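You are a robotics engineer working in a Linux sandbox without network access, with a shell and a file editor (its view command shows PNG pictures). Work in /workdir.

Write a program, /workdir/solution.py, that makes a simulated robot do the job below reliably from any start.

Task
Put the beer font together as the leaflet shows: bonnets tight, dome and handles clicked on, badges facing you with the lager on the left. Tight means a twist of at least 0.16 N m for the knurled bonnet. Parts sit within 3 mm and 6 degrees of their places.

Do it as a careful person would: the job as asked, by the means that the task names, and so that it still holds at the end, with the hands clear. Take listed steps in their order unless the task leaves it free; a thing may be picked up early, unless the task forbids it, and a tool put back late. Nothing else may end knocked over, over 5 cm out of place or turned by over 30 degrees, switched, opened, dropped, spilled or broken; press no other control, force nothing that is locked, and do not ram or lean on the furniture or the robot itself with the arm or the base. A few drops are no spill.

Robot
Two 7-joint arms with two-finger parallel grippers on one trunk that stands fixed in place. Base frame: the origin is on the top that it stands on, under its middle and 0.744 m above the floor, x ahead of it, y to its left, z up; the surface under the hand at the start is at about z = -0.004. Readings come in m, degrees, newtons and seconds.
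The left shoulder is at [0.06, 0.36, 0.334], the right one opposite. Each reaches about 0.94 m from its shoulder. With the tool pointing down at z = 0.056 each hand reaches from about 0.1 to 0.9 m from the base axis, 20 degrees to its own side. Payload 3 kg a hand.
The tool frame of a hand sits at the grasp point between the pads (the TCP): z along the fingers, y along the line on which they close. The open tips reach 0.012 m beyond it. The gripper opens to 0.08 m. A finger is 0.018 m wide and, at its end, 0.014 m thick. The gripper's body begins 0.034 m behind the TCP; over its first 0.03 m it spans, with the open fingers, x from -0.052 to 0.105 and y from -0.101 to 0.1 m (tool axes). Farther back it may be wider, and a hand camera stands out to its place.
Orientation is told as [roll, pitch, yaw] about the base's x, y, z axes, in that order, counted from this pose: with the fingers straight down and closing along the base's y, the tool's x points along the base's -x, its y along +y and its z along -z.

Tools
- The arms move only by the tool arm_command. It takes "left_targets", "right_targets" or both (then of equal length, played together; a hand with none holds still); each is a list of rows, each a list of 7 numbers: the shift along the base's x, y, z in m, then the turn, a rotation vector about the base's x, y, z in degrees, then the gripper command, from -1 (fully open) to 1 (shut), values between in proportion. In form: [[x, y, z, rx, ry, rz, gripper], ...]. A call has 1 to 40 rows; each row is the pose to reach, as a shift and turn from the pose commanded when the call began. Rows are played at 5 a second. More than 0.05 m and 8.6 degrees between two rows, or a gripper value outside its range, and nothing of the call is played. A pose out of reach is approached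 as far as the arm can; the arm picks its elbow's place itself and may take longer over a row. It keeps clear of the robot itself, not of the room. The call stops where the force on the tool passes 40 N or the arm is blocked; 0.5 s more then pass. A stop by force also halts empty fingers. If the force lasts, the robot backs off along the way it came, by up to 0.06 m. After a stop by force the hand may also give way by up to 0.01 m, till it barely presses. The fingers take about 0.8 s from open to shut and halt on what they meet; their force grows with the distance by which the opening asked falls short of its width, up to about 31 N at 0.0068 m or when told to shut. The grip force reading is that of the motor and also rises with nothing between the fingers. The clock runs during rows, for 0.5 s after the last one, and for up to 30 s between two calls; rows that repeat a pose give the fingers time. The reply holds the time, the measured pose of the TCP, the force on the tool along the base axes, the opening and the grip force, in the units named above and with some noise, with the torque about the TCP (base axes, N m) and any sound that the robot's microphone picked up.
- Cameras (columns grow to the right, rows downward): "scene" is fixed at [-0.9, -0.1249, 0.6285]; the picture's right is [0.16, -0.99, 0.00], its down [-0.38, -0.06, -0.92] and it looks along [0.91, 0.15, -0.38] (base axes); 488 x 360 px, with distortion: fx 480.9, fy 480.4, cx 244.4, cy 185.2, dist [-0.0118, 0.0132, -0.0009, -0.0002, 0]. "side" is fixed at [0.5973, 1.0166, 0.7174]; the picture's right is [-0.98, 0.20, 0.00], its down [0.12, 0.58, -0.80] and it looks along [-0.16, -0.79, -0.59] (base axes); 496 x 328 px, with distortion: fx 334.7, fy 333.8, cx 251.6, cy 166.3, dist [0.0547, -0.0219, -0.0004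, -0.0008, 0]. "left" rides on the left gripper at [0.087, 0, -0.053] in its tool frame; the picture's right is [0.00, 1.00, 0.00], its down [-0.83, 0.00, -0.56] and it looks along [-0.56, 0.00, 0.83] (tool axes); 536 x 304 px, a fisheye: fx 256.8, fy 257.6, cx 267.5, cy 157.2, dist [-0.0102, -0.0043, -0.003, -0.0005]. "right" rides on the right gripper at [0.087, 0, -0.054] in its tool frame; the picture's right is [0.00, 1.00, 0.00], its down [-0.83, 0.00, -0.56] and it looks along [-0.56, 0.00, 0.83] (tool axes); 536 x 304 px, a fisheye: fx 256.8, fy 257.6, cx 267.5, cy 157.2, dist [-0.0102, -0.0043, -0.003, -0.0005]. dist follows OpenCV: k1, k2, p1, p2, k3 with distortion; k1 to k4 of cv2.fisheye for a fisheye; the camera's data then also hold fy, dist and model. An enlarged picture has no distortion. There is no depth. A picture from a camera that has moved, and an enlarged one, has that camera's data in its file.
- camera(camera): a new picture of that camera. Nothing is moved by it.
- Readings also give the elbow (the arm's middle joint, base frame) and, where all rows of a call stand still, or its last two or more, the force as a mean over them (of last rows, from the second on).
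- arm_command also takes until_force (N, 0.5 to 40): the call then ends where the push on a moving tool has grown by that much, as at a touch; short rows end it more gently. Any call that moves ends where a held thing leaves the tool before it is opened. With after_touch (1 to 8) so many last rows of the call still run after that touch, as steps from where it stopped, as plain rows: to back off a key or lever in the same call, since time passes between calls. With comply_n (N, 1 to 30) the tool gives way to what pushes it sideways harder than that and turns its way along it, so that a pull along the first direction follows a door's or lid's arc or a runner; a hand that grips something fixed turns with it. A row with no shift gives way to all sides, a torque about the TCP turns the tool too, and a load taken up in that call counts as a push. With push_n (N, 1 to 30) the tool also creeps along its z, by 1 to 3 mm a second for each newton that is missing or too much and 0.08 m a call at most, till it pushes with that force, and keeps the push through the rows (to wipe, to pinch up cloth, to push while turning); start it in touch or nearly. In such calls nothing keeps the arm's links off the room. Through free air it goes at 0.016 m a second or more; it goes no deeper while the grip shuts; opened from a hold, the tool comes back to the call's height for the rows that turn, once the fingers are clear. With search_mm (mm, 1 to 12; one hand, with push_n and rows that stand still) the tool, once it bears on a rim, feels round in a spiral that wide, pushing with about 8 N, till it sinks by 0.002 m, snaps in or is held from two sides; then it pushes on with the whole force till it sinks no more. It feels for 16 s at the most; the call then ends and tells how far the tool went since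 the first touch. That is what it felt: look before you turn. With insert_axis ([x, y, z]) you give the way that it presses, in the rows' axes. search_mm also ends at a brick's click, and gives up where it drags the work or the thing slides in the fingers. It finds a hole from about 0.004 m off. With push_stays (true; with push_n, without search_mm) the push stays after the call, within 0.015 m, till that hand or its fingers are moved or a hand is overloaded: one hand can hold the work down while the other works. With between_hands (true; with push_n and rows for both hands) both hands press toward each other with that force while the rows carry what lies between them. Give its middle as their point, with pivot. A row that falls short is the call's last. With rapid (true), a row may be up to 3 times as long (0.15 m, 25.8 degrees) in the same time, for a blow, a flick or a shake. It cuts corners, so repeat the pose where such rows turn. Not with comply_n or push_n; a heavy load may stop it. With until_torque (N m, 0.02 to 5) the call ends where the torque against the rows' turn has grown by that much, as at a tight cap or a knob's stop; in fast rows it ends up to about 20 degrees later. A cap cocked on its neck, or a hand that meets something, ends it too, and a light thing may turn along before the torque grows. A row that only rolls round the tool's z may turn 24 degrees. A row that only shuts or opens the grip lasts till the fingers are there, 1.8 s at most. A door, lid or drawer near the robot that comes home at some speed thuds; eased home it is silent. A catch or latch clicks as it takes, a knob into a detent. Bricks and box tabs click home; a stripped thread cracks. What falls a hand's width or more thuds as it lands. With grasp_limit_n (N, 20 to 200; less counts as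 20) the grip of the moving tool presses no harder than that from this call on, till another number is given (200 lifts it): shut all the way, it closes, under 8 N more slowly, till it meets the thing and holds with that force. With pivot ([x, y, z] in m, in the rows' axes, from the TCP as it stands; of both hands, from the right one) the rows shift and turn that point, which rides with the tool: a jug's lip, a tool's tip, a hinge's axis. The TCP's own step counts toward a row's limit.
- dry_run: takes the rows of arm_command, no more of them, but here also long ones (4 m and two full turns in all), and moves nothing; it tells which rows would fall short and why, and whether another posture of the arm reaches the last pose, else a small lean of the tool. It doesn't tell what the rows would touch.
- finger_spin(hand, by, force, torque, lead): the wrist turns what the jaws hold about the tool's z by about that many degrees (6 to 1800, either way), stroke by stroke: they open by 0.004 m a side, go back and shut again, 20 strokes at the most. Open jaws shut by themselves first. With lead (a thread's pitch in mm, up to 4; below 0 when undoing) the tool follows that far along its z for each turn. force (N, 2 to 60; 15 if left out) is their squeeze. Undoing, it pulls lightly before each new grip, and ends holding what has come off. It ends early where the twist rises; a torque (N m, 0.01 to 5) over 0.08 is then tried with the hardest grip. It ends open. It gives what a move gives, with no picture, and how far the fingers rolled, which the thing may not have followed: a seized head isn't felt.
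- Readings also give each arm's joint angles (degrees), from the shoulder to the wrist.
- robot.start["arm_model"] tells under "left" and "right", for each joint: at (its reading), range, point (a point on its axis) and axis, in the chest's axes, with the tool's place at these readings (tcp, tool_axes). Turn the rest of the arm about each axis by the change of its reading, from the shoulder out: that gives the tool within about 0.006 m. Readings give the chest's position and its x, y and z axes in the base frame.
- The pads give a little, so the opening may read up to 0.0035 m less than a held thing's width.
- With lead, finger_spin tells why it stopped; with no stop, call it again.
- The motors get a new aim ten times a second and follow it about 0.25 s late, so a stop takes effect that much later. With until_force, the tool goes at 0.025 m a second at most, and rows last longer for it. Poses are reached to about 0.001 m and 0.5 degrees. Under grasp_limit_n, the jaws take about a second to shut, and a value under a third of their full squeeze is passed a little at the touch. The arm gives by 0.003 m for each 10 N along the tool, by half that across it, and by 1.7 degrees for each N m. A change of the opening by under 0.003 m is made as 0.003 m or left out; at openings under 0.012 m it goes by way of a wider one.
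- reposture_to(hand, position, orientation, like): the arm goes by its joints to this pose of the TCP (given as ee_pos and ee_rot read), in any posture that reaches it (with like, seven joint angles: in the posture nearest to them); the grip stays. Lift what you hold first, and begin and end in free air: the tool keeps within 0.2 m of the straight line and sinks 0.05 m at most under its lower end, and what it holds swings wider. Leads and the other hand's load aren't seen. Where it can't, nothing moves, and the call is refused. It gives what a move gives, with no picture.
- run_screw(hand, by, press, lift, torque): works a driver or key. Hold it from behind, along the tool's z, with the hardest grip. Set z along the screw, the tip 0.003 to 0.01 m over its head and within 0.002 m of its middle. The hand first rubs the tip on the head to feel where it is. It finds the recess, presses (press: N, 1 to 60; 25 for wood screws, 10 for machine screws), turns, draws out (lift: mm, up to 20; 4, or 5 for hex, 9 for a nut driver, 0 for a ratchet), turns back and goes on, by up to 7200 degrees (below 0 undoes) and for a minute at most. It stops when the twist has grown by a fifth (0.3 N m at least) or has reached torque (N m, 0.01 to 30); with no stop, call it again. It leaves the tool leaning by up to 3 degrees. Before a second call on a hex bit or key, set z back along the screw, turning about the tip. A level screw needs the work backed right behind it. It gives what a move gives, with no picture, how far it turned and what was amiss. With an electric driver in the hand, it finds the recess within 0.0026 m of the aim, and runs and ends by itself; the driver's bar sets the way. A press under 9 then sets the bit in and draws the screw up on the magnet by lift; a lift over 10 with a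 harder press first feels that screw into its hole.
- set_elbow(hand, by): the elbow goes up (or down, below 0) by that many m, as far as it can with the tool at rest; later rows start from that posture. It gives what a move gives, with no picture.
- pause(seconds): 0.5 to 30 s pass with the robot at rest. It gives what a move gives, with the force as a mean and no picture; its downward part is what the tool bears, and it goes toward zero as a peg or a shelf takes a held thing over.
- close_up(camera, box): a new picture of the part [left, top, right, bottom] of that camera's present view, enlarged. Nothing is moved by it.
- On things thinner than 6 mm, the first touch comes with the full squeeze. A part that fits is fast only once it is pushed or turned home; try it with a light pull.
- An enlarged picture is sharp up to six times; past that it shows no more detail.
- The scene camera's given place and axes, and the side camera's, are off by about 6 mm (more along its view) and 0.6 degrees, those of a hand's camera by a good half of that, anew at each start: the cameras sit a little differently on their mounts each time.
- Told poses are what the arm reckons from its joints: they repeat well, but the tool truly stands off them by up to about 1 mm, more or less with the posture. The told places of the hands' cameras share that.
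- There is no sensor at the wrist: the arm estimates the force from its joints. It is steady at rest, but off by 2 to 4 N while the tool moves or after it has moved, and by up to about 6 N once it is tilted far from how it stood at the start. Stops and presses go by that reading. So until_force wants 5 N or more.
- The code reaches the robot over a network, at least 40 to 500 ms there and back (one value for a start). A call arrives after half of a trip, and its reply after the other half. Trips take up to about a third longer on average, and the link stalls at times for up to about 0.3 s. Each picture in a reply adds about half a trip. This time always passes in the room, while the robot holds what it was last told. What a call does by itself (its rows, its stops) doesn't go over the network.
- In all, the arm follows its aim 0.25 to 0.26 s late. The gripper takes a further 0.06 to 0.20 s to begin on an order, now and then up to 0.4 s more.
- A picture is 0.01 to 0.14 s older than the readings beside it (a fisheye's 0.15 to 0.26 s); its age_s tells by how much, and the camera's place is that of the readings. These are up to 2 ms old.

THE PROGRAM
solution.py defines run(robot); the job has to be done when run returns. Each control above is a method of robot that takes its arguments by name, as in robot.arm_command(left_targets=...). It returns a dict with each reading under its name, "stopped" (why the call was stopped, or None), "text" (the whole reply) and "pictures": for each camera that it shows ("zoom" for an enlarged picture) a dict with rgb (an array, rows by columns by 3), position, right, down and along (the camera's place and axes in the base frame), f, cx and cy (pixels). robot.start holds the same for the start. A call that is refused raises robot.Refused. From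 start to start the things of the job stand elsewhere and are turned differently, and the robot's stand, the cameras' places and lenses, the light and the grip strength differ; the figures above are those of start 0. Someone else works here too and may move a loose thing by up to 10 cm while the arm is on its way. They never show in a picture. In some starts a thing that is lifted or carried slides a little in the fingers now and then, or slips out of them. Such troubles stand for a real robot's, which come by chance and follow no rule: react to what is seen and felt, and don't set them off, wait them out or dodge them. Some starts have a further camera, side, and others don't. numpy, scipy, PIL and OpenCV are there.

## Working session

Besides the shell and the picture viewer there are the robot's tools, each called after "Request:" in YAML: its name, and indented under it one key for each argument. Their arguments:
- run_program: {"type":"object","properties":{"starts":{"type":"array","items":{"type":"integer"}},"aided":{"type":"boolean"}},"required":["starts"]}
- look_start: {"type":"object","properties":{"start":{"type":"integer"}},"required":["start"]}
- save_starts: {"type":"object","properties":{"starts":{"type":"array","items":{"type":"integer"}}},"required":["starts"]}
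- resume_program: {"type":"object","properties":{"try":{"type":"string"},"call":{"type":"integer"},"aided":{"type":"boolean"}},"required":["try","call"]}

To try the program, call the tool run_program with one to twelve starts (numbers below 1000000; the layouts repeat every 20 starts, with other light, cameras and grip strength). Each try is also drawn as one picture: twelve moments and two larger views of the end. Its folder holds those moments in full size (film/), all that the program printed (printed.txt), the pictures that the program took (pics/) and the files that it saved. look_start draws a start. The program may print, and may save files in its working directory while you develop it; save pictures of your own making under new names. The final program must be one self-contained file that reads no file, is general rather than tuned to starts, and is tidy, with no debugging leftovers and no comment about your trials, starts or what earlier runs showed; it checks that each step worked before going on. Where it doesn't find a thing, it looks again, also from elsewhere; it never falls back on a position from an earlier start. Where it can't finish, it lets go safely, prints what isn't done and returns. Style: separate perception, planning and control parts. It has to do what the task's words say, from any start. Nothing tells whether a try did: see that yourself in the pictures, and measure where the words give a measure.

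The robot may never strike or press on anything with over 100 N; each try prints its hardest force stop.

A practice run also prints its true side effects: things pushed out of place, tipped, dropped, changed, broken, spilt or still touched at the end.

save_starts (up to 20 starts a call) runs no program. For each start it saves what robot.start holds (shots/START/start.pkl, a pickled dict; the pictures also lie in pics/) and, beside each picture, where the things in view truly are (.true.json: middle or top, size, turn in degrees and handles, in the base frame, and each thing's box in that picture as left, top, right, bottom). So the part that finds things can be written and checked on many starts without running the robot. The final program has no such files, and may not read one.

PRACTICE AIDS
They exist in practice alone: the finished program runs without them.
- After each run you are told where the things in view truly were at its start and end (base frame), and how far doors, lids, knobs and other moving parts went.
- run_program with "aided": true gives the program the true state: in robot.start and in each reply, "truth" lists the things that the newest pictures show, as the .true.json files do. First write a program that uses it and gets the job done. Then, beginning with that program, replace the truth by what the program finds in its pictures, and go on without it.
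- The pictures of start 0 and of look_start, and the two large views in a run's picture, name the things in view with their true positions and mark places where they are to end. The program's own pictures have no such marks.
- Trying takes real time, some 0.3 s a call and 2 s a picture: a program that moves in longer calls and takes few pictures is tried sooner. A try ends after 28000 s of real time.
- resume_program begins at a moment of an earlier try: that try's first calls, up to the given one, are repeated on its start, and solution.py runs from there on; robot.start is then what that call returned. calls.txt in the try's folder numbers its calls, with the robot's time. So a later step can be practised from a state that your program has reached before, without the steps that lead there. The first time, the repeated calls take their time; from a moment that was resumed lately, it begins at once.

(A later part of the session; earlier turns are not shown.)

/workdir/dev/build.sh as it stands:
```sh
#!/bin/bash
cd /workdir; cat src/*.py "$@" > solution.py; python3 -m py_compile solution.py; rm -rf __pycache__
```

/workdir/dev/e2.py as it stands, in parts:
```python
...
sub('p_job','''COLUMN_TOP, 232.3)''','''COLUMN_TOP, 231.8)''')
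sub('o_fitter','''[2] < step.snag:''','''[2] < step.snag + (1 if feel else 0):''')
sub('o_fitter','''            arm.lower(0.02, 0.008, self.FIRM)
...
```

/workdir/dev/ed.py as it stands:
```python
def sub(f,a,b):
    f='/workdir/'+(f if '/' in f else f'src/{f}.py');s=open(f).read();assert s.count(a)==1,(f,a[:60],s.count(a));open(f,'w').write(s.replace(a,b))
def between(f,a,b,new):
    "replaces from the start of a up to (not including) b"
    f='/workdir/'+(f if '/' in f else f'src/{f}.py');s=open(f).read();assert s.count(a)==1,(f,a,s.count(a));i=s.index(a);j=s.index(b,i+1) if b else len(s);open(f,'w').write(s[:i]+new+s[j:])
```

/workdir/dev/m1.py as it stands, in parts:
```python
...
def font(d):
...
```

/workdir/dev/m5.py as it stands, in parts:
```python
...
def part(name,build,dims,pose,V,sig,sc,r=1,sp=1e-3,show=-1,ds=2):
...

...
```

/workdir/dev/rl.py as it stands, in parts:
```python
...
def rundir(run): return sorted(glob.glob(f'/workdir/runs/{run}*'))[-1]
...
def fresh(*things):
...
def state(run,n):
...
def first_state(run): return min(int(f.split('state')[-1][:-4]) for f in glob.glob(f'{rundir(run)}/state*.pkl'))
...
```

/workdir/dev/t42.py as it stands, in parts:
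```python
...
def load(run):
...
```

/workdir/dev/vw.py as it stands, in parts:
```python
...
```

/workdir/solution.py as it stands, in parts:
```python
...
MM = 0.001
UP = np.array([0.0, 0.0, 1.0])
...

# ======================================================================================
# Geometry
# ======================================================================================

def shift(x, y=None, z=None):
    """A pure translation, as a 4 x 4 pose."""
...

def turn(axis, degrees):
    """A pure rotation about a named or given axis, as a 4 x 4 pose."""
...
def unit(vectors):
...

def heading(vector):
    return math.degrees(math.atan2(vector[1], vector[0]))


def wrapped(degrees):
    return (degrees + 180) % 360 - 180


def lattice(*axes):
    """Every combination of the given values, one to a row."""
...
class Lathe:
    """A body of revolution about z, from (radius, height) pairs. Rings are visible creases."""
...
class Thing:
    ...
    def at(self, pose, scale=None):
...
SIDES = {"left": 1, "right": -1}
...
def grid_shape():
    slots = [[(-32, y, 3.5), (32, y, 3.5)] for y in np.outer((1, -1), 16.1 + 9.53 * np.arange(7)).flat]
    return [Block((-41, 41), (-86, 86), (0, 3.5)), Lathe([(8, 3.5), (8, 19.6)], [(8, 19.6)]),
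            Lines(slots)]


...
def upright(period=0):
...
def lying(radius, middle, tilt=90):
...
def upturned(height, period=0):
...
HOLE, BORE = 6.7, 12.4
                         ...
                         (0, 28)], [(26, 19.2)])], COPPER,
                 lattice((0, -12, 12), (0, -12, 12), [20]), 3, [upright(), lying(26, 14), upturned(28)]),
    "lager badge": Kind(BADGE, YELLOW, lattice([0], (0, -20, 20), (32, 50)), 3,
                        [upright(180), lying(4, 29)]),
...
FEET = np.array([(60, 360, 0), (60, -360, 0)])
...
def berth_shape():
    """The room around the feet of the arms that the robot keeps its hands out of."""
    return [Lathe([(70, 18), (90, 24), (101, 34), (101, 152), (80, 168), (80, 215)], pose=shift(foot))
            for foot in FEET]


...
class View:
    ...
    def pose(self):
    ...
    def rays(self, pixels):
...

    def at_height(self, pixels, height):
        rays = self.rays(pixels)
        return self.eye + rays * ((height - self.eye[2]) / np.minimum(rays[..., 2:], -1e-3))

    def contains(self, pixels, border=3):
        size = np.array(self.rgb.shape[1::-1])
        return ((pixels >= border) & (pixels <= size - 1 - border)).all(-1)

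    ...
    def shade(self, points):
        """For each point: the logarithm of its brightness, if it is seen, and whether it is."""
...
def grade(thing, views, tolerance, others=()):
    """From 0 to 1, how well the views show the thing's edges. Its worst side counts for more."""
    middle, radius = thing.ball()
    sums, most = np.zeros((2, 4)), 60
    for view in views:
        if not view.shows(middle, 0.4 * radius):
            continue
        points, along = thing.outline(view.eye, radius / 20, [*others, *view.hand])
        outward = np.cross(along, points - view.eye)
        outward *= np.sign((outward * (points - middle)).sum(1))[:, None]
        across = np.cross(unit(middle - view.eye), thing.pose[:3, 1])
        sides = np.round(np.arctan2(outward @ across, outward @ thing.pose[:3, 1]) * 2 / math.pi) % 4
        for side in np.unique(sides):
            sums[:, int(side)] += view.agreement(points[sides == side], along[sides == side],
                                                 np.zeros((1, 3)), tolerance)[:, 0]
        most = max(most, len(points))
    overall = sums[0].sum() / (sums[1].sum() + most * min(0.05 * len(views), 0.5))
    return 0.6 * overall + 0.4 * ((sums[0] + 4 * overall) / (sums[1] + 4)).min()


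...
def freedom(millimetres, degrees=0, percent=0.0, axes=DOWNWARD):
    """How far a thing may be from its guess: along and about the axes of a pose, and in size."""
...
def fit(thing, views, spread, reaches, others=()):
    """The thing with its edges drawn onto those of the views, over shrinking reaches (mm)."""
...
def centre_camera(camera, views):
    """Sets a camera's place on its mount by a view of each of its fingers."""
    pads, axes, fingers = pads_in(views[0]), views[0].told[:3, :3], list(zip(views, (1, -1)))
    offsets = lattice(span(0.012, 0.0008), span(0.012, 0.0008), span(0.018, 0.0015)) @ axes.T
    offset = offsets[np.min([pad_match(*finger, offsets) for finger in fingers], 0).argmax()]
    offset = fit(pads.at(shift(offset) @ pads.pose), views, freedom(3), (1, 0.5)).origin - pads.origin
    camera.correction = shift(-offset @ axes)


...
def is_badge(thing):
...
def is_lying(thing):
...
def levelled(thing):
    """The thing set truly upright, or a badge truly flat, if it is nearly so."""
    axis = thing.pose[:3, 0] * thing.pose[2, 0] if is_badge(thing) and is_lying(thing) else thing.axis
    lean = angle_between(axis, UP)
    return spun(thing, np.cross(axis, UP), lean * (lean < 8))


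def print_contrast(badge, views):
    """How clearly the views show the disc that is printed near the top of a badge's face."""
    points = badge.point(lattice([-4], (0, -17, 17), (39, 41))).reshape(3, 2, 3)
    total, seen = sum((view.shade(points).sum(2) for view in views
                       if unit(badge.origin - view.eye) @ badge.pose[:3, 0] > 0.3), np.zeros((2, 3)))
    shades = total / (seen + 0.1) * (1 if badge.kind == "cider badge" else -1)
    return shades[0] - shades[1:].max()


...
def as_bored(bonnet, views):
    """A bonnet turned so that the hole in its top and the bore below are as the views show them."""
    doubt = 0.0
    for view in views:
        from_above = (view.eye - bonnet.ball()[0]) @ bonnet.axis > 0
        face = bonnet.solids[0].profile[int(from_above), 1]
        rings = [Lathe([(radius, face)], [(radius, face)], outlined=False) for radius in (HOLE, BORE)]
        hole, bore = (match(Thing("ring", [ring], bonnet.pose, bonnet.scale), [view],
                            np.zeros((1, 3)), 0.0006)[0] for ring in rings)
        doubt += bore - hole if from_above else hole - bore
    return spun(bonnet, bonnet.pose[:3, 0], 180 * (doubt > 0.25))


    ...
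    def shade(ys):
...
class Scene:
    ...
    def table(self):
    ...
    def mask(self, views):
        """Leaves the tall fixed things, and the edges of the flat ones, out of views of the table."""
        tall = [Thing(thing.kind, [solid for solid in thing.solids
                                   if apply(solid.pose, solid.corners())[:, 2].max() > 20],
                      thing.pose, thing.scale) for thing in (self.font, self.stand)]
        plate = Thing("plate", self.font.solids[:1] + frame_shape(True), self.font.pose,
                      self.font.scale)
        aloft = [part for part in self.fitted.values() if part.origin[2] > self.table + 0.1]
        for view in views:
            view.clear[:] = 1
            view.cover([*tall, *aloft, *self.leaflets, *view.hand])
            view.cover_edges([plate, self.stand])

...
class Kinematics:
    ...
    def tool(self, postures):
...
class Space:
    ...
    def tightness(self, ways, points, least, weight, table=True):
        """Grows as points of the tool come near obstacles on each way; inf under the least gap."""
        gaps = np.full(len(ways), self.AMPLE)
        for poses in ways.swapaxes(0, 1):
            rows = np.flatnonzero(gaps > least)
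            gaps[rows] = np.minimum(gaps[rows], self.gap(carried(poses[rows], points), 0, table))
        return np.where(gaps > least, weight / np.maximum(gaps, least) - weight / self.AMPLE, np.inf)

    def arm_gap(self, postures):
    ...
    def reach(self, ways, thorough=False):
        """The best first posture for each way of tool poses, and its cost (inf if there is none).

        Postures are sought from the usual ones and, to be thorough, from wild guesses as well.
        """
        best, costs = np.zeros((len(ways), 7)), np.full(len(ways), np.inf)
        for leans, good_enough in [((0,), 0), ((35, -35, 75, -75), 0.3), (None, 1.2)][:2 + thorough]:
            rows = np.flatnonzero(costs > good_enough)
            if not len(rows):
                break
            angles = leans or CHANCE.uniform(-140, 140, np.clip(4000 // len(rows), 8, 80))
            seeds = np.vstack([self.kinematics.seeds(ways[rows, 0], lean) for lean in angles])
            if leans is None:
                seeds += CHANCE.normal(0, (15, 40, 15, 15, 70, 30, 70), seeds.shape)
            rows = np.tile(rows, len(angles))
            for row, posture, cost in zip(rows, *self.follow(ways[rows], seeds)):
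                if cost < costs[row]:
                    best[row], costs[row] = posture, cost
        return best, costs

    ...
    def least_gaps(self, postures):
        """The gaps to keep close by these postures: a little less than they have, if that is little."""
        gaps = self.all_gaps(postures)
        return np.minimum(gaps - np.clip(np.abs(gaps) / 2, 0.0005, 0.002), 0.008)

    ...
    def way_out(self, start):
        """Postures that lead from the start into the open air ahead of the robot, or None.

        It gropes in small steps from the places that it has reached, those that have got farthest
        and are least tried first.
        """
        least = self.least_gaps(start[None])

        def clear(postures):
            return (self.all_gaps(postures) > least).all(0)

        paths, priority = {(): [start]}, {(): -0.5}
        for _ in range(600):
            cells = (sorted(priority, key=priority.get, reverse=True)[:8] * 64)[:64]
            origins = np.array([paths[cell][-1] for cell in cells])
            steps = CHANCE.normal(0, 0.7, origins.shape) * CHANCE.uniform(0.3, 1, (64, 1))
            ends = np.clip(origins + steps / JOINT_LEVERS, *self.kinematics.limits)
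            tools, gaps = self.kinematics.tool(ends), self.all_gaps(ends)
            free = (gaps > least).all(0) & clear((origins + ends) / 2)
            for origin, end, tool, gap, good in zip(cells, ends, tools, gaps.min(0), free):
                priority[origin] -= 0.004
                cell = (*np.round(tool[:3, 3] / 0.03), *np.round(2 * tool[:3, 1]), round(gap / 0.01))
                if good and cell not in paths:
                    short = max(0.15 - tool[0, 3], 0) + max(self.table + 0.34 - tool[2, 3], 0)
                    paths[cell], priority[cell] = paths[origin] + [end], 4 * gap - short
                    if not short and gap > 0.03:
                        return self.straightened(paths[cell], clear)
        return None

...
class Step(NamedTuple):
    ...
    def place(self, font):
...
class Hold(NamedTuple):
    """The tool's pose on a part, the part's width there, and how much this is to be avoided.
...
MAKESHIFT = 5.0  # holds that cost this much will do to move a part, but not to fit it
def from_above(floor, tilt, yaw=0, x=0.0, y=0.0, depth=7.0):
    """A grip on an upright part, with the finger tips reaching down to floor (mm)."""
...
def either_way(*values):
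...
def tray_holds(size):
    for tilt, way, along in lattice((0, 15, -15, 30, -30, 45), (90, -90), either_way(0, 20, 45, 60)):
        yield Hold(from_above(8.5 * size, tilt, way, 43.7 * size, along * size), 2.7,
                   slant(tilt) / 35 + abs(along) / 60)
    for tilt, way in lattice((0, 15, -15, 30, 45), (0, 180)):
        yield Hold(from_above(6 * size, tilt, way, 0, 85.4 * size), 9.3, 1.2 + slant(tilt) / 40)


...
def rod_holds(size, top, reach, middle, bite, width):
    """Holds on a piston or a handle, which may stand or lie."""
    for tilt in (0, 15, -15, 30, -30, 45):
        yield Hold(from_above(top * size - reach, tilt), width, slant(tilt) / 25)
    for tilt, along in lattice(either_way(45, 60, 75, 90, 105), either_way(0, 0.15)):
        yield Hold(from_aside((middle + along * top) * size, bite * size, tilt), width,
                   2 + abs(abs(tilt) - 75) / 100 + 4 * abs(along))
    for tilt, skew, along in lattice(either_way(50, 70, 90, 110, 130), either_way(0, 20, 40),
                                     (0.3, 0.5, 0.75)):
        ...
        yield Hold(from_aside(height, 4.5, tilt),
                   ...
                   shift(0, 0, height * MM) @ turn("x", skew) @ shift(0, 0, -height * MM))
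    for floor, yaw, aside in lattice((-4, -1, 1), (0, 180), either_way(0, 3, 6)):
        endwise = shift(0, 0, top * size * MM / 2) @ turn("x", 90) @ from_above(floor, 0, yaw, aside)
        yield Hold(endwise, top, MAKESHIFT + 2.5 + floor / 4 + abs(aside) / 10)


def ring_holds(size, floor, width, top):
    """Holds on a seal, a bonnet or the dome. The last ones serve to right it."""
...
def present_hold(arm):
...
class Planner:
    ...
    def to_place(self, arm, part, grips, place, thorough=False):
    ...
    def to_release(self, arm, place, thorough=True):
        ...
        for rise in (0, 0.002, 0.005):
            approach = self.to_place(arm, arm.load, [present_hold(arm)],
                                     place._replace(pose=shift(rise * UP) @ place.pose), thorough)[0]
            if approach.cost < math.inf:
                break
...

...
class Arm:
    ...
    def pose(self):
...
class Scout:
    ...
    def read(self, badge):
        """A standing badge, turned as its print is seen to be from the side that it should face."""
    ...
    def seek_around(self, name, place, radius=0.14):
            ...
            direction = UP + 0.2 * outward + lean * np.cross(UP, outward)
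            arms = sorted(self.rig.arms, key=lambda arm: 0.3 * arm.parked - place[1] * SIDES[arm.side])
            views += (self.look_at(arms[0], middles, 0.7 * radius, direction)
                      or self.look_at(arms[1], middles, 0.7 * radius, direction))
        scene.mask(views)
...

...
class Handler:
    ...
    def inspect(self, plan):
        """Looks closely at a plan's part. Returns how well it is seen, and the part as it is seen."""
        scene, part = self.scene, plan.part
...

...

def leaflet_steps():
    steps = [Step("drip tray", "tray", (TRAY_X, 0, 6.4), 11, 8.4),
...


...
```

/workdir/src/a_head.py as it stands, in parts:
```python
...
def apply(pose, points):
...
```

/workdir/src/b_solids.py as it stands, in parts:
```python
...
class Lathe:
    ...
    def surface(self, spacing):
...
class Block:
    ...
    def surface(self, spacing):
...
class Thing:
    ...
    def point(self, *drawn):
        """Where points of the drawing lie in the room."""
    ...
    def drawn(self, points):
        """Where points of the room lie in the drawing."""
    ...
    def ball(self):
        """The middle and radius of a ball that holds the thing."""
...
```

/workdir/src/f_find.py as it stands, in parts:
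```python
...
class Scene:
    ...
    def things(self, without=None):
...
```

```bash
cd /workdir/dev && python3 - <<'EOF'
from ed import *
between('d_view','    def at_height(','    def contains(','')
between('a_head','def heading(','def wrapped(','')
sub('c_parts','''    slots = [[(-32, y, 3.5), (32, y, 3.5)] for y in np.outer((1, -1), 16.1 + 9.53 * np.arange(7)).flat]
''','''    slots = [[(-32, y, 3.5), (32, y, 3.5)]
             for y in np.outer((1, -1), 16.1 + 9.53 * np.arange(7)).flat]
''')
sub('c_parts','''[20]), 3, [upright(), lying(26, 14), upturned(28)]),''','''[20]), 3,
                 [upright(), lying(26, 14), upturned(28)]),''')
sub('c_parts','''    return [Lathe([(70, 18), (90, 24), (101, 34), (101, 152), (80, 168), (80, 215)], pose=shift(foot))
            for foot in FEET]''','''    profile = [(70, 18), (90, 24), (101, 34), (101, 152), (80, 168), (80, 215)]
    return [Lathe(profile, pose=shift(foot)) for foot in FEET]''')
sub('e_fit','''        sides = np.round(np.arctan2(outward @ across, outward @ thing.pose[:3, 1]) * 2 / math.pi) % 4
''','''        bearings = np.arctan2(outward @ across, outward @ thing.pose[:3, 1])
        sides = np.round(bearings * 2 / math.pi) % 4
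''')
sub('e_fit','''    offset = fit(pads.at(shift(offset) @ pads.pose), views, freedom(3), (1, 0.5)).origin - pads.origin
    camera.correction = shift(-offset @ axes)''','''    seen = fit(pads.at(shift(offset) @ pads.pose), views, freedom(3), (1, 0.5))
    camera.correction = shift((pads.origin - seen.origin) @ axes)''')
sub('f_find','''    axis = thing.pose[:3, 0] * thing.pose[2, 0] if is_badge(thing) and is_lying(thing) else thing.axis
''','''    flat = is_badge(thing) and is_lying(thing)
    axis = thing.pose[:3, 0] * thing.pose[2, 0] if flat else thing.axis
''')
sub('f_find','''    total, seen = sum((view.shade(points).sum(2) for view in views
                       if unit(badge.origin - view.eye) @ badge.pose[:3, 0] > 0.3), np.zeros((2, 3)))
''','''    facing = [view for view in views if unit(badge.origin - view.eye) @ badge.pose[:3, 0] > 0.3]
    total, seen = sum((view.shade(points).sum(2) for view in facing), np.zeros((2, 3)))
''')
sub('f_find','''        rings = [Lathe([(radius, face)], [(radius, face)], outlined=False) for radius in (HOLE, BORE)]
''','''        rings = [Lathe([(radius, face)], [(radius, face)], outlined=False)
                 for radius in (HOLE, BORE)]
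''')
sub('f_find','Leaves the tall fixed things, and the edges of the flat ones, out of views of the table.','Leaves tall fixed things, and the edges of flat ones, out of views of the table.')
sub('h_space','''        return np.where(gaps > least, weight / np.maximum(gaps, least) - weight / self.AMPLE, np.inf)
''','''        costs = weight / np.maximum(gaps, least) - weight / self.AMPLE
        return np.where(gaps > least, costs, np.inf)
''')
sub('h_space','''        for leans, good_enough in [((0,), 0), ((35, -35, 75, -75), 0.3), (None, 1.2)][:2 + thorough]:
''','''        rounds = [((0,), 0), ((35, -35, 75, -75), 0.3)] + [(None, 1.2)] * thorough
        for leans, good_enough in rounds:
''')
sub('h_space','The gaps to keep close by these postures: a little less than they have, if that is little.','The gaps to keep close by these postures: a bit less than theirs, where that is small.')
sub('h_space','''                cell = (*np.round(tool[:3, 3] / 0.03), *np.round(2 * tool[:3, 1]), round(gap / 0.01))
''','''                cell = tuple(np.round([*tool[:3, 3] / 0.03, *2 * tool[:3, 1], gap / 0.01]))
''')
sub('i_plan','''    for tilt, way, along in lattice((0, 15, -15, 30, -30, 45), (90, -90), either_way(0, 20, 45, 60)):
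''','''    tilts = (0, 15, -15, 30, -30, 45)
    for tilt, way, along in lattice(tilts, (90, -90), either_way(0, 20, 45, 60)):
''')
sub('i_plan','''    for floor, yaw, aside in lattice((-4, -1, 1), (0, 180), either_way(0, 3, 6)):
        endwise = shift(0, 0, top * size * MM / 2) @ turn("x", 90) @ from_above(floor, 0, yaw, aside)
        yield Hold(endwise, top, MAKESHIFT + 2.5 + floor / 4 + abs(aside) / 10)
''','''    endwise = shift(0, 0, top * size * MM / 2) @ turn("x", 90)
    for floor, yaw, aside in lattice((-4, -1, 1), (0, 180), either_way(0, 3, 6)):
        yield Hold(endwise @ from_above(floor, 0, yaw, aside), top,
                   MAKESHIFT + 2.5 + floor / 4 + abs(aside) / 10)
''')
sub('i_plan','''            approach = self.to_place(arm, arm.load, [present_hold(arm)],
                                     place._replace(pose=shift(rise * UP) @ place.pose), thorough)[0]
''','''            raised = place._replace(pose=shift(rise * UP) @ place.pose)
            approach = self.to_place(arm, arm.load, [present_hold(arm)], raised, thorough)[0]
''')
sub('n_scout','''            arms = sorted(self.rig.arms, key=lambda arm: 0.3 * arm.parked - place[1] * SIDES[arm.side])
''','''            arms = sorted(self.rig.arms,
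                          key=lambda arm: 0.3 * arm.parked - place[1] * SIDES[arm.side])
''')
sub('o_fitter',"Looks closely at a plan's part. Returns how well it is seen, and the part as it is seen.","Looks closely at a plan's part. Returns how well it is seen, and the part as seen.")
EOF
cd ..; awk 'length>100{print FILENAME":"FNR": "$0}' src/*.py; dev/build.sh; grep -c "wrapped\|\.rays(" solution.py; grep -n "wrapped(\|rays(" solution.py; cat -s solution.py | wc -l; wc -l solution.py; python3 - <<'EOF'
import re
s=open('/workdir/solution.py').read()
print([s[m.end():m.end()+30] for m in re.finditer(r'\n{4,}',s)])
print([m.group(1) for m in re.finditer(r'[^\n=]\n\n?((?:def|class) \w+)',s)])
EOF
grep -n "^# [A-Z]" solution.py
```

```text
3
83:def wrapped(degrees):
555:    def rays(self, pixels):
685:        planes = np.cross(self.rays(found), self.rays(found + normals[:, ::-1] * [1, -1]))
1369:        postures[:, 6] = middle + wrapped(roll - middle)
2816
2948 solution.py
['# ============================', 'class Handler:\n    """Takes pa']
['class Place']
27:# Geometry
99:# Shapes
315:# The font stands on the origin of its drawing. Its taps point along -x, and +y is on the left.
440:# Things are sought in this order, so that the plainer ones keep their places from the others.
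467:# The hand is drawn in the tool frame.
513:# Perception
1278:# Planning
1281:# For each link: offset along x, offset along z and twist, and balls (x, y, z, radius) that hold it.
2165:# Control
2418:# The job
```

```bash
cd /workdir/dev && python3 - <<'EOF'
from ed import *
H='''# ======================================================================================
# The job
# ======================================================================================

'''
sub('n_scout',H,'')
sub('p_job','def leaflet_steps():',H+'def leaflet_steps():')
EOF
cat > build.sh <<'EOF'
#!/bin/bash
cd /workdir; python3 - src/*.py "$@" > solution.py <<'PY'
import sys
print('\n\n\n'.join(open(f).read().strip('\n') for f in sys.argv[1:]))
PY
python3 -m py_compile solution.py; rm -rf __pycache__
EOF
./build.sh; cd ..; wc solution.py; head -8 solution.py
```

```text
  2947  16246 139315 solution.py
"""Assembles the beer font in the order of its leaflet.

The file has five parts: geometry, shapes, perception, planning and control, then the job.
Lengths are in metres and angles in degrees, but for the shapes, which are drawn in millimetres.
"""
import contextlib
import copy
import functools
```

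Request:
run_program:
  starts: [96,97,98,99,100,101]

```text
start 96: the program ran to its end; ended at 996 s after 567 calls; force stops 0; side effects: none; picture: runs/044_start96/film.png
truly, at the start (base frame, m): steel drip tray middle [0.119, 0.134, 0.01], turned 31.0 degrees; black drip grid middle [0.238, -0.21, 0.008], turned -58.0 degrees; red seat seal middle [0.364, 0.333, 0.003], turned 42.0 degrees; white piston middle [0.238, -0.045, 0.022], turned 48.0 degrees; yellow lager badge middle [0.352, -0.131, 0.035], turned -95.0 degrees; red seat seal middle [0.342, 0.382, 0.003], turned 92.0 degrees; white piston middle [0.471, -0.302, 0.022], turned -94.0 degrees; green cider badge middle [0.344, -0.225, 0.035], turned -95.0 degrees; knurled bonnet middle [0.47, 0.282, 0.006], turned -33.0 degrees; black tap handle middle [0.5, -0.061, 0.01], turned -76.0 degrees; knurled bonnet middle [0.499, 0.362, 0.006], turned 82.0 degrees; black tap handle middle [0.495, -0.165, 0.01], turned 30.0 degrees; copper dome cap middle [0.33, 0.479, 0.012], turned -115.0 degrees; font leaflet middle [0.673, 0.416, 0.131], turned -95.0 degrees; pillar candle middle [0.945, -0.161, 0.165], turned 85.0 degrees; pillar candle middle [0.933, -0.29, 0.155], turned 85.0 degrees
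truly, at the end (base frame, m): steel drip tray middle [0.324, 0.095, 0.016], turned -95.0 degrees; black drip grid middle [0.324, 0.095, 0.03], turned 85.0 degrees; red seat seal middle [0.356, 0.151, 0.178], turned -116.0 degrees; white piston middle [0.345, 0.034, 0.205], turned -57.0 degrees; yellow lager badge middle [0.426, 0.145, 0.224], turned -95.0 degrees; red seat seal middle [0.346, 0.035, 0.178], turned 27.0 degrees; white piston middle [0.356, 0.151, 0.205], turned -90.0 degrees; green cider badge middle [0.416, 0.028, 0.224], turned -95.0 degrees; knurled bonnet middle [0.346, 0.035, 0.196], turned -28.0 degrees; black tap handle middle [0.345, 0.034, 0.246], turned -118.0 degrees; knurled bonnet middle [0.356, 0.151, 0.196], turned -140.0 degrees; black tap handle middle [0.356, 0.151, 0.246], turned -174.0 degrees; copper dome cap middle [0.421, 0.087, 0.225], turned -166.0 degrees
drip tray: done
drip grid: done
left seal: done
left piston: done
left bonnet: done
right seal: done
right piston: done
right bonnet: done
dome: the dome is not where it was
dome: done
lager badge: done
cider badge: done
left handle: done
right handle: done
The font is put together.

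start 97: the program ran to its end; ended at 1347 s after 648 calls; force stops 0; side effects: none; picture: runs/044_start97/film.png
truly, at the start (base frame, m): steel drip tray middle [0.169, 0.171, 0.01], turned -55.0 degrees; black drip grid middle [0.221, -0.377, 0.008], turned -106.0 degrees; red seat seal middle [0.435, 0.118, 0.002], turned 134.0 degrees; white piston middle [0.462, -0.247, 0.024], turned -109.0 degrees; yellow lager badge middle [0.334, -0.332, 0.039], turned -86.0 degrees; red seat seal middle [0.113, -0.086, 0.002], turned -172.0 degrees; white piston middle [0.354, -0.527, 0.024], turned 153.0 degrees; green cider badge middle [0.341, -0.44, 0.039], turned -86.0 degrees; knurled bonnet middle [0.339, 0.052, 0.005], turned -98.0 degrees; black tap handle middle [0.367, -0.281, 0.02], turned -6.0 degrees; knurled bonnet middle [0.366, 0.137, 0.005], turned 10.0 degrees; black tap handle middle [0.462, -0.345, 0.015], turned 43.0 degrees; copper dome cap middle [0.331, 0.271, 0.012], turned -46.0 degrees; font leaflet middle [0.573, 0.25, 0.13], turned -86.0 degrees
truly, at the end (base frame, m): steel drip tray middle [0.269, -0.12, 0.016], turned 94.0 degrees; black drip grid middle [0.27, -0.121, 0.032], turned 94.0 degrees; red seat seal middle [0.297, -0.051, 0.203], turned 96.0 degrees; white piston middle [0.305, -0.185, 0.235], turned -26.0 degrees; yellow lager badge middle [0.378, -0.045, 0.256], turned -86.0 degrees; red seat seal middle [0.307, -0.185, 0.203], turned -137.0 degrees; white piston middle [0.298, -0.051, 0.235], turned -96.0 degrees; green cider badge middle [0.387, -0.18, 0.256], turned -87.0 degrees; knurled bonnet middle [0.306, -0.185, 0.224], turned 173.0 degrees; black tap handle middle [0.305,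 -0.185, 0.281], turned -66.0 degrees; knurled bonnet middle [0.297, -0.051, 0.224], turned 129.0 degrees; black tap handle middle [0.298, -0.051, 0.281], turned 108.0 degrees; copper dome cap middle [0.382, -0.113, 0.257], turned -113.0 degrees
drip tray: done
drip grid: done
left seal: done
left piston: done
left bonnet: the bonnet is not where it was
left bonnet: done
right seal: done
right piston: done
right bonnet: done
dome: done
lager badge: done
cider badge: done
left handle: done
right handle: done
The font is put together.

start 98: the program ran to its end; ended at 1238 s after 714 calls; force stops 0; side effects: none; picture: runs/044_start98/film.png
truly, at the start (base frame, m): steel drip tray middle [0.111, 0.162, 0.003], turned -42.0 degrees; black drip grid middle [0.216, -0.279, 0.001], turned 37.0 degrees; red seat seal middle [0.388, 0.126, -0.005], turned 13.0 degrees; white piston middle [0.407, -0.228, 0.026], turned -7.0 degrees; yellow lager badge middle [0.367, -0.236, 0.029], turned -89.0 degrees; red seat seal middle [0.415, 0.359, -0.005], turned 127.0 degrees; white piston middle [0.339, -0.12, 0.022], turned 71.0 degrees; green cider badge middle [0.369, -0.335, 0.029], turned -89.0 degrees; knurled bonnet middle [0.395, 0.287, -0.002], turned 24.0 degrees; black tap handle middle [0.535, -0.193, 0.002], turned 22.0 degrees; knurled bonnet middle [0.405, 0.198, -0.002], turned -46.0 degrees; black tap handle middle [0.536, -0.285, 0.002], turned 170.0 degrees; copper dome cap middle [0.304, 0.36, 0.005], turned -171.0 degrees; font leaflet middle [0.632, 0.321, 0.118], turned -89.0 degrees
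truly, at the end (base frame, m): steel drip tray middle [0.312, -0.017, 0.009], turned 91.0 degrees; black drip grid middle [0.313, -0.017, 0.024], turned 91.0 degrees; red seat seal middle [0.343, -0.077, 0.18], turned 114.0 degrees; white piston middle [0.341, 0.046, 0.209], turned -117.0 degrees; yellow lager badge middle [0.415, 0.047, 0.229], turned -89.0 degrees; red seat seal middle [0.341, 0.045, 0.18], turned 22.0 degrees; white piston middle [0.343, -0.077, 0.209], turned 156.0 degrees; green cider badge middle [0.418, -0.076, 0.229], turned -89.0 degrees; knurled bonnet middle [0.344, -0.077, 0.199], turned 55.0 degrees; black tap handle middle [0.343, -0.077, 0.252], turned -157.0 degrees; knurled bonnet middle [0.341, 0.046, 0.199], turned -176.0 degrees; black tap handle middle [0.342, 0.046, 0.252], turned 144.0 degrees; copper dome cap middle [0.417, -0.014, 0.23], turned -30.0 degrees
drip tray: the tray is not where it was
drip tray: done
drip grid: done
left seal: done
left piston: done
left bonnet: done
right seal: done
right piston: done
right bonnet: done
dome: done
lager badge: done
cider badge: the cider badge is not in its place
cider badge: done
left handle: done
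right handle: stopped (left hand): the held thing left the tool; the commanded pose is now the measured one
right handle: done
The font is put together.

start 99: the program ran to its end; ended at 1146 s after 581 calls; force stops 0; side effects: none; picture: runs/044_start99/film.png
truly, at the start (base frame, m): steel drip tray middle [0.299, 0.411, 0.003], turned 179.0 degrees; black drip grid middle [0.157, -0.124, 0.001], turned -23.0 degrees; red seat seal middle [0.487, -0.097, -0.005], turned -14.0 degrees; white piston middle [0.434, -0.309, 0.027], turned 143.0 degrees; yellow lager badge middle [0.35, -0.151, 0.031], turned -95.0 degrees; red seat seal middle [0.516, 0.023, -0.005], turned 36.0 degrees; white piston middle [0.519, -0.041, 0.017], turned -84.0 degrees; green cider badge middle [0.341, -0.254, 0.031], turned -95.0 degrees; knurled bonnet middle [0.283, 0.221, -0.001], turned -10.0 degrees; black tap handle middle [0.477, -0.162, 0.008], turned 67.0 degrees; knurled bonnet middle [0.446, 0.268, -0.001], turned -16.0 degrees; black tap handle middle [0.504, -0.291, 0.003], turned 137.0 degrees; copper dome cap middle [0.358, 0.292, 0.005], turned 118.0 degrees; font leaflet middle [0.654, 0.387, 0.118], turned -98.0 degrees; pillar candle middle [0.945, -0.183, 0.155], turned 85.0 degrees; pillar candle middle [0.934, -0.313, 0.146], turned 85.0 degrees
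truly, at the end (base frame, m): steel drip tray middle [0.318, 0.071, 0.009], turned 85.0 degrees; black drip grid middle [0.317, 0.071, 0.025], turned 85.0 degrees; red seat seal middle [0.354, 0.131, 0.187], turned -124.0 degrees; white piston middle [0.354, 0.132, 0.218], turned 100.0 degrees; yellow lager badge middle [0.431, 0.125, 0.238], turned -95.0 degrees; red seat seal middle [0.344, 0.005, 0.187], turned -102.0 degrees; white piston middle [0.343, 0.004, 0.217], turned 140.0 degrees; green cider badge middle [0.42, -0.002, 0.238], turned -95.0 degrees; knurled bonnet middle [0.343, 0.005, 0.207], turned -153.0 degrees; black tap handle middle [0.343, 0.004, 0.262], turned 141.0 degrees; knurled bonnet middle [0.354, 0.132, 0.207], turned -56.0 degrees; black tap handle middle [0.355, 0.133, 0.262], turned 140.0 degrees; copper dome cap middle [0.426, 0.062, 0.239], turned -57.0 degrees
drip tray: done
drip grid: done
left seal: done
left piston: done
left bonnet: the bonnet is not where it was
left bonnet: done
right seal: done
right piston: done
right bonnet: done
dome: done
lager badge: done
cider badge: done
left handle: done
right handle: done
The font is put together.

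start 100: the program ran to its end; ended at 1380 s after 699 calls; force stops 1, the hardest at 40 N; side effects: none; picture: runs/044_start100/film.png
truly, at the start (base frame, m): steel drip tray middle [0.437, 0.467, 0.008], turned 157.0 degrees; black drip grid middle [-0.059, 0.15, 0.006], turned -170.0 degrees; red seat seal middle [0.198, 0.075, 0.0], turned 0.0 degrees; white piston middle [0.336, -0.084, 0.021], turned -158.0 degrees; yellow lager badge middle [0.135, -0.001, 0.035], turned -139.0 degrees; red seat seal middle [0.379, 0.264, 0.0], turned 91.0 degrees; white piston middle [0.122, -0.078, 0.031], turned 108.0 degrees; green cider badge middle [0.059, -0.066, 0.035], turned -139.0 degrees; knurled bonnet middle [0.473, 0.035, 0.003], turned -125.0 degrees; black tap handle middle [0.212, -0.089, 0.013], turned 16.0 degrees; knurled bonnet middle [0.547, 0.022, 0.003], turned -35.0 degrees; black tap handle middle [0.149, -0.197, 0.008], turned 105.0 degrees; copper dome cap middle [0.602, 0.298, 0.01], turned 168.0 degrees; pillar candle middle [0.637, -0.354, 0.172], turned 41.0 degrees; pillar candle middle [0.539, -0.439, 0.164], turned 41.0 degrees
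truly, at the end (base frame, m): steel drip tray middle [0.27, 0.181, 0.014], turned -139.0 degrees; black drip grid middle [0.27, 0.18, 0.029], turned -139.0 degrees; red seat seal middle [0.241, 0.117, 0.188], turned -28.0 degrees; white piston middle [0.336, 0.198, 0.217], turned -35.0 degrees; yellow lager badge middle [0.385, 0.141, 0.238], turned -139.0 degrees; red seat seal middle [0.336, 0.199, 0.188], turned -46.0 degrees; white piston middle [0.242, 0.117, 0.217], turned 138.0 degrees; green cider badge middle [0.291, 0.06, 0.238], turned -139.0 degrees; knurled bonnet middle [0.336, 0.198, 0.207], turned 18.0 degrees; black tap handle middle [0.336, 0.198, 0.261], turned 49.0 degrees; knurled bonnet middle [0.241, 0.117, 0.207], turned 139.0 degrees; black tap handle middle [0.242, 0.117, 0.261], turned -23.0 degrees; copper dome cap middle [0.338, 0.101, 0.239], turned 136.0 degrees; lighter button middle [0.25, -1.057, 0.151], slid to -0.0 (shut 0.0, open 0.003); gas lighter middle [0.271, -1.039, 0.132], turned 41.0 degrees
truly, parts that move: lighter button slides from 0 (shut) to 3 (open) mm: -0 at the start, -0 to -0 on the way, -0 at the end
drip tray: stopped (left hand): the held thing left the tool; the commanded pose is now the measured one
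drip tray: done
drip grid: done
left seal: the fingers did not close on the seal
left seal: the seal is not where it was
left seal: done
left piston: done
left bonnet: done
right seal: done
right piston: done
right bonnet: done
dome: done
lager badge: done
cider badge: done
left handle: done
right handle: done
The font is put together.

start 101: the program ran to its end; ended at 1184 s after 620 calls; force stops 0; side effects: none; picture: runs/044_start101/film.png
truly, at the start (base frame, m): steel drip tray middle [0.173, 0.13, 0.008], turned 39.0 degrees; black drip grid middle [0.141, -0.191, 0.006], turned -77.0 degrees; red seat seal middle [0.316, -0.163, 0.0], turned -138.0 degrees; white piston middle [0.244, -0.33, 0.021], turned -67.0 degrees; yellow lager badge middle [0.34, -0.252, 0.035], turned -89.0 degrees; red seat seal middle [0.35, 0.136, 0.0], turned 55.0 degrees; white piston middle [0.38, -0.288, 0.031], turned 22.0 degrees; green cider badge middle [0.341, -0.354, 0.035], turned -89.0 degrees; knurled bonnet middle [0.397, 0.142, 0.003], turned -150.0 degrees; black tap handle middle [0.444, -0.155, 0.008], turned 123.0 degrees; knurled bonnet middle [0.426, 0.213, 0.003], turned -95.0 degrees; black tap handle middle [0.497, -0.315, 0.008], turned -77.0 degrees; copper dome cap middle [0.246, 0.325, 0.01], turned -54.0 degrees; font leaflet middle [0.587, 0.245, 0.133], turned -94.0 degrees
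truly, at the end (base frame, m): steel drip tray middle [0.285, -0.033, 0.014], turned -89.0 degrees; black drip grid middle [0.286, -0.033, 0.029], turned 91.0 degrees; red seat seal middle [0.317, -0.097, 0.19], turned -36.0 degrees; white piston middle [0.317, -0.096, 0.22], turned 11.0 degrees; yellow lager badge middle [0.392, 0.03, 0.24], turned -89.0 degrees; red seat seal middle [0.315, 0.03, 0.19], turned 113.0 degrees; white piston middle [0.315, 0.029, 0.22], turned -34.0 degrees; green cider badge middle [0.394, -0.095, 0.24], turned -89.0 degrees; knurled bonnet middle [0.317, -0.096, 0.209], turned 175.0 degrees; black tap handle middle [0.317, -0.096, 0.263], turned 91.0 degrees; knurled bonnet middle [0.315, 0.03, 0.209], turned 70.0 degrees; black tap handle middle [0.315, 0.029, 0.263], turned 101.0 degrees; copper dome cap middle [0.393, -0.032, 0.241], turned 28.0 degrees
drip tray: done
drip grid: done
left seal: done
left piston: done
left bonnet: done
right seal: done
right piston: done
right bonnet: done
dome: done
lager badge: done
cider badge: done
left handle: done
right handle: stopped in row 4 (right hand): the held thing left the tool; the commanded pose is now the measured one
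right handle: done
The font is put together.
```

```bash
cd /workdir && mkdir -p /tmp/good && cp solution.py dev/good_044.py && cp -r src dev/src_044; ls runs/044_start98; du -sh runs; df -h /workdir | tail -1
```

```text
calls.txt
film
film.png
pics
printed.txt
solution.py
8.8G	runs
/dev/vda        252G   11G   71G  13% /
```

View /workdir/runs/044_start98/film.png

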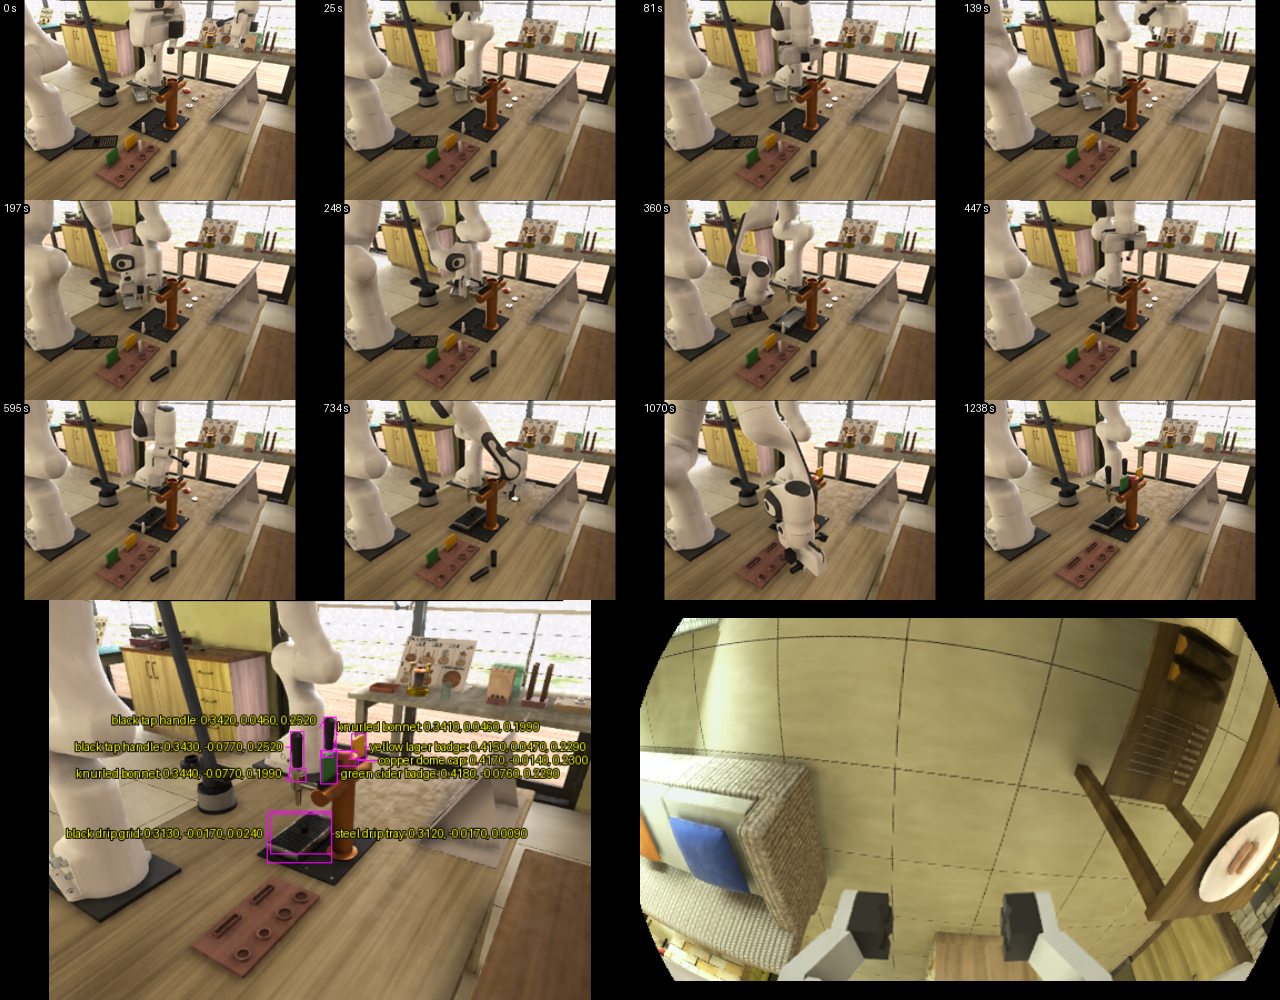

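```bash
cd /workdir && cat dev/t56.py; ls runs/040_start67/*.pkl | xargs -n1 basename | tr '\n' ' '; cat runs/040_start67/printed.txt | head -12; cat dev/map.py | head -30; ls -t dev/t*.py | head -12 | tr '\n' ' '; grep -l "start67\|start7" dev/t*.py
```

```text
from rl import *
import sys
run=sys.argv[1];job=state(run,first_state(run));P=job.rig.planner
for n in sys.argv[2:]:
    P.scene,step=pickle.load(open(f'{rundir(run)}/scene{n}.pkl','rb'));fresh(*P.scene.things())
    for part in [p for p in P.scene.loose if p.kind==step.kind]:
        print(n,part.pose[:3].round(2).tolist(),'table',P.scene.table,'low',part.surface(.003)[:,2].min(),lean_of(part),true_at(run,int(n),part.kind,part.origin))
        seat=step.place(P.scene.font)
        grips=[h for h in P.holds_on(part) if h.cost<MAKESHIFT]
        lv=[h for h in P.level_holds(part,lean_of(part)) if h.cost<MAKESHIFT]
        for arm in P.arms:
            g=P.to_grasp(arm,part,lv,True);s=P.to_place(arm,part,lv,seat,True)
            print(arm.side,[(round(angle_between(h.grip[:3,2],-UP)*np.sign(h.grip[2,0])),round(float(a.cost),1),round(float(b.cost),1)) for h,a,b in zip(lv,g,s)])
fits.pkl scene128.pkl scene198.pkl scene270.pkl scene318.pkl scene319.pkl scene372.pkl scene421.pkl scene439.pkl scene451.pkl scene463.pkl scene475.pkl scene66.pkl scene95.pkl seek156_tray.pkl seek198_tray.pkl seek439_seal.pkl seek451_seal.pkl seek463_seal.pkl seek475_seal.pkl seek66_bonn.pkl seek66_cide.pkl seek66_dome.pkl seek66_grid.pkl seek66_hand.pkl seek66_lage.pkl seek66_pist.pkl seek66_seal.pkl seek66_tray.pkl state318.pkl state421.pkl state66.pkl views.pkl drip tray: the right arm has no room
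drip tray: stopped in row 4 (right hand): the held thing left the tool; the commanded pose is now the measured one
drip tray: the drip tray does not go in
drip tray: done
drip grid: the right arm finds no way
drip grid: done
left seal: the seal is out of reach where it seems to be
left seal: the seal is out of reach where it seems to be
left seal: the seal is out of reach where it seems to be
left seal: the seal is out of reach where it seems to be
from t11 import *
ims=[]
for s in map(int,sys.argv[1:]):
    S=scene(s);k=420;im=np.full((400,500,3),255,np.uint8)
    px=lambda P:np.stack([250-P[:,1]*k,310-P[:,0]*k],1).astype(np.int32)
    for t in S.things():
        if t.kind=='beyond':continue
        for so in t.solids:
            cv2.polylines(im,[cv2.convexHull(px(t.point(apply(so.pose,so.surface(8)))))],True,(0,0,200) if t in S.loose else (120,120,120),1)
        if t in S.loose: cv2.putText(im,t.kind[:2],tuple(px(t.ball()[0][None])[0]+5),0,.35,(200,0,0),1)
    cv2.putText(im,str(s),(5,15),0,.6,(0,0,0),1);ims.append(im)
mont(ims,'../v/a.png',3)
dev/t70.py dev/t68.py dev/t67.py dev/t66.py dev/t65.py dev/t64.py dev/t63.py dev/t62.py dev/t61.py dev/t60.py dev/t57.py dev/t58.py dev/t63.py
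dev/t64.py
```

Request:
look_start:
  start: 7

```text
time: 0.0
left_ee_pos: [0.4819, 0.4482, 0.4002]
left_ee_rot: [0.0, 0.0, 0.0]
left_force: [0.0, 0.0, 0.0]
left_moment: [0.0, 0.0, 0.0]
left_width: 0.0799
left_gripper_force: 0.1
left_joint angles: [-10.6, -22.8, -1.1, 132.3, -0.4, 70.6, -11.5]
left_elbow: [0.0139, 0.353, 0.657]
right_ee_pos: [0.5214, -0.046, 0.3548]
right_ee_rot: [0.0, 0.0, 0.0]
right_force: [0.0, 0.0, 0.0]
right_moment: [0.0, 0.0, 0.0]
right_width: 0.0799
right_gripper_force: 0.1
right_joint angles: [28.7, 0.8, 5.5, 114.1, -0.1, 65.1, 34.3]
right_elbow: [0.1319, -0.3109, 0.649]
chest position: [-0.0, -0.0, 0.334]
chest axes: [[1.0, 0.0, 0.0], [0.0, 1.0, 0.0], [0.0, 0.0, 1.0]]
pictures: runs/045_start7/pics/000_scene.png, runs/045_start7/pics/000_right.png, runs/045_start7/pics/000_left.png, runs/045_start7/pics/000_side.png
```

```bash
cd /workdir/dev && cat t64.py; cat > map2.py <<'EOF'
from rl import *
import sys
run=sys.argv[1];job=state(run,first_state(run));ims=[]
for n in sys.argv[2:]:
    S,step=pickle.load(open(f'{rundir(run)}/scene{n}.pkl','rb'));fresh(*S.things());k=800;im=np.full((600,760,3),255,np.uint8)
    px=lambda P:np.stack([480-P[:,1]*k,520-P[:,0]*k],1).astype(np.int32)
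    for t in S.things()+[job.rig.planner.berth]:
        if t.kind=='beyond':continue
        for so in t.solids:
            if isinstance(so,Lines): continue
            cv2.polylines(im,[cv2.convexHull(px(t.point(apply(so.pose,so.surface(8)))))],True,(0,0,200) if t in S.loose else (120,120,120),1)
        if t in S.loose: cv2.putText(im,t.kind[:2],tuple(px(t.ball()[0][None])[0]+5),0,.45,(200,0,0),1);print(t.kind,(t.ball()[0]*1e3).round(),S.font.drawn(t.ball()[0]).round())
    ims.append(im)
cv2.imwrite('../v/a.png',np.hstack(ims))
EOF
python3 map2.py 040_start67 66
```

```text
from rl import *
import sys,time
run='040_start67';job=state(run,first_state(run));P=job.rig.planner
for sc in (95,421):
  P.scene,step=pickle.load(open(f'{rundir(run)}/scene{sc}.pkl','rb'));fresh(*P.scene.things())
  S=P.scene;B=body_points(.014)
  for part in [p for p in S.loose if p.kind=='seal']:
    print(sc,'seal',part.origin)
    obs=[o for o in P.obstacles(part) if o.distance(part.origin[None])[0]<.25]
    for roll in (0,8,16,30):
      L=lattice(range(0,360,4),range(-30,66,5),either_way(roll));
      T=np.array([shift(part.origin)@turn('z',y)@turn('x',r)@from_above(4+abs(r)*.3,t,depth=7) for y,t,r in L])
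      pts=carried(T,B);G=np.array([o.distance(pts.reshape(-1,3)).reshape(len(T),-1).min(1) for o in obs]+[pts[...,2].min(1)-S.table])
      g=G.min(0);names=[o.kind for o in obs]+['table']
      ok=np.flatnonzero(g>-.002)
      cs=[P.space(a,without=part).reach(T[ok][:,None],True)[1] if len(ok) else [] for a in P.arms]
      print('  roll',roll,'n',(g>0).sum(),(g>.003).sum(),'reach',[int(np.isfinite(c).sum()) for c in cs])
      for i in np.argsort(-g)[:2]: print('     ',L[i],{n:round(float(x*1e3),1) for n,x in zip(names,G[:,i]) if x<.015})
      for a,c in zip(P.arms,cs):
        if np.isfinite(c).any():
          k=ok[np.isfinite(c)];i=k[g[k].argmax()];print('      best reachable',a.side,L[i],{n:round(float(x*1e3),1) for n,x in zip(names,G[:,i]) if x<.015},c[list(ok).index(i)])
grid [-129.  113.    8.] [-315. -210.    9.]
tray [483. 402.  11.] [-46. 377.  11.]
dome [279. 417.  13.] [-204.  262.   14.]
lager badge [ 79. -59.  38.] [ -58. -207.   37.]
cider badge [  11. -139.   38.] [ -57. -308.   37.]
seal [144. 257.   3.] [-204.   63.    4.]
seal [ 85. 241.   3.] [-237.   15.    4.]
bonnet [405. 189.   6.] [ 28. 173.   7.]
bonnet [335. 313.   6.] [-99. 220.   7.]
piston [ 277. -211.   25.] [ 180. -197.   24.]
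piston [ 139. -215.    6.] [  82. -284.    6.]
handle [ 261. -183.   10.] [ 151. -186.   10.]
handle [ 161. -131.   17.] [  46. -210.   17.]
```

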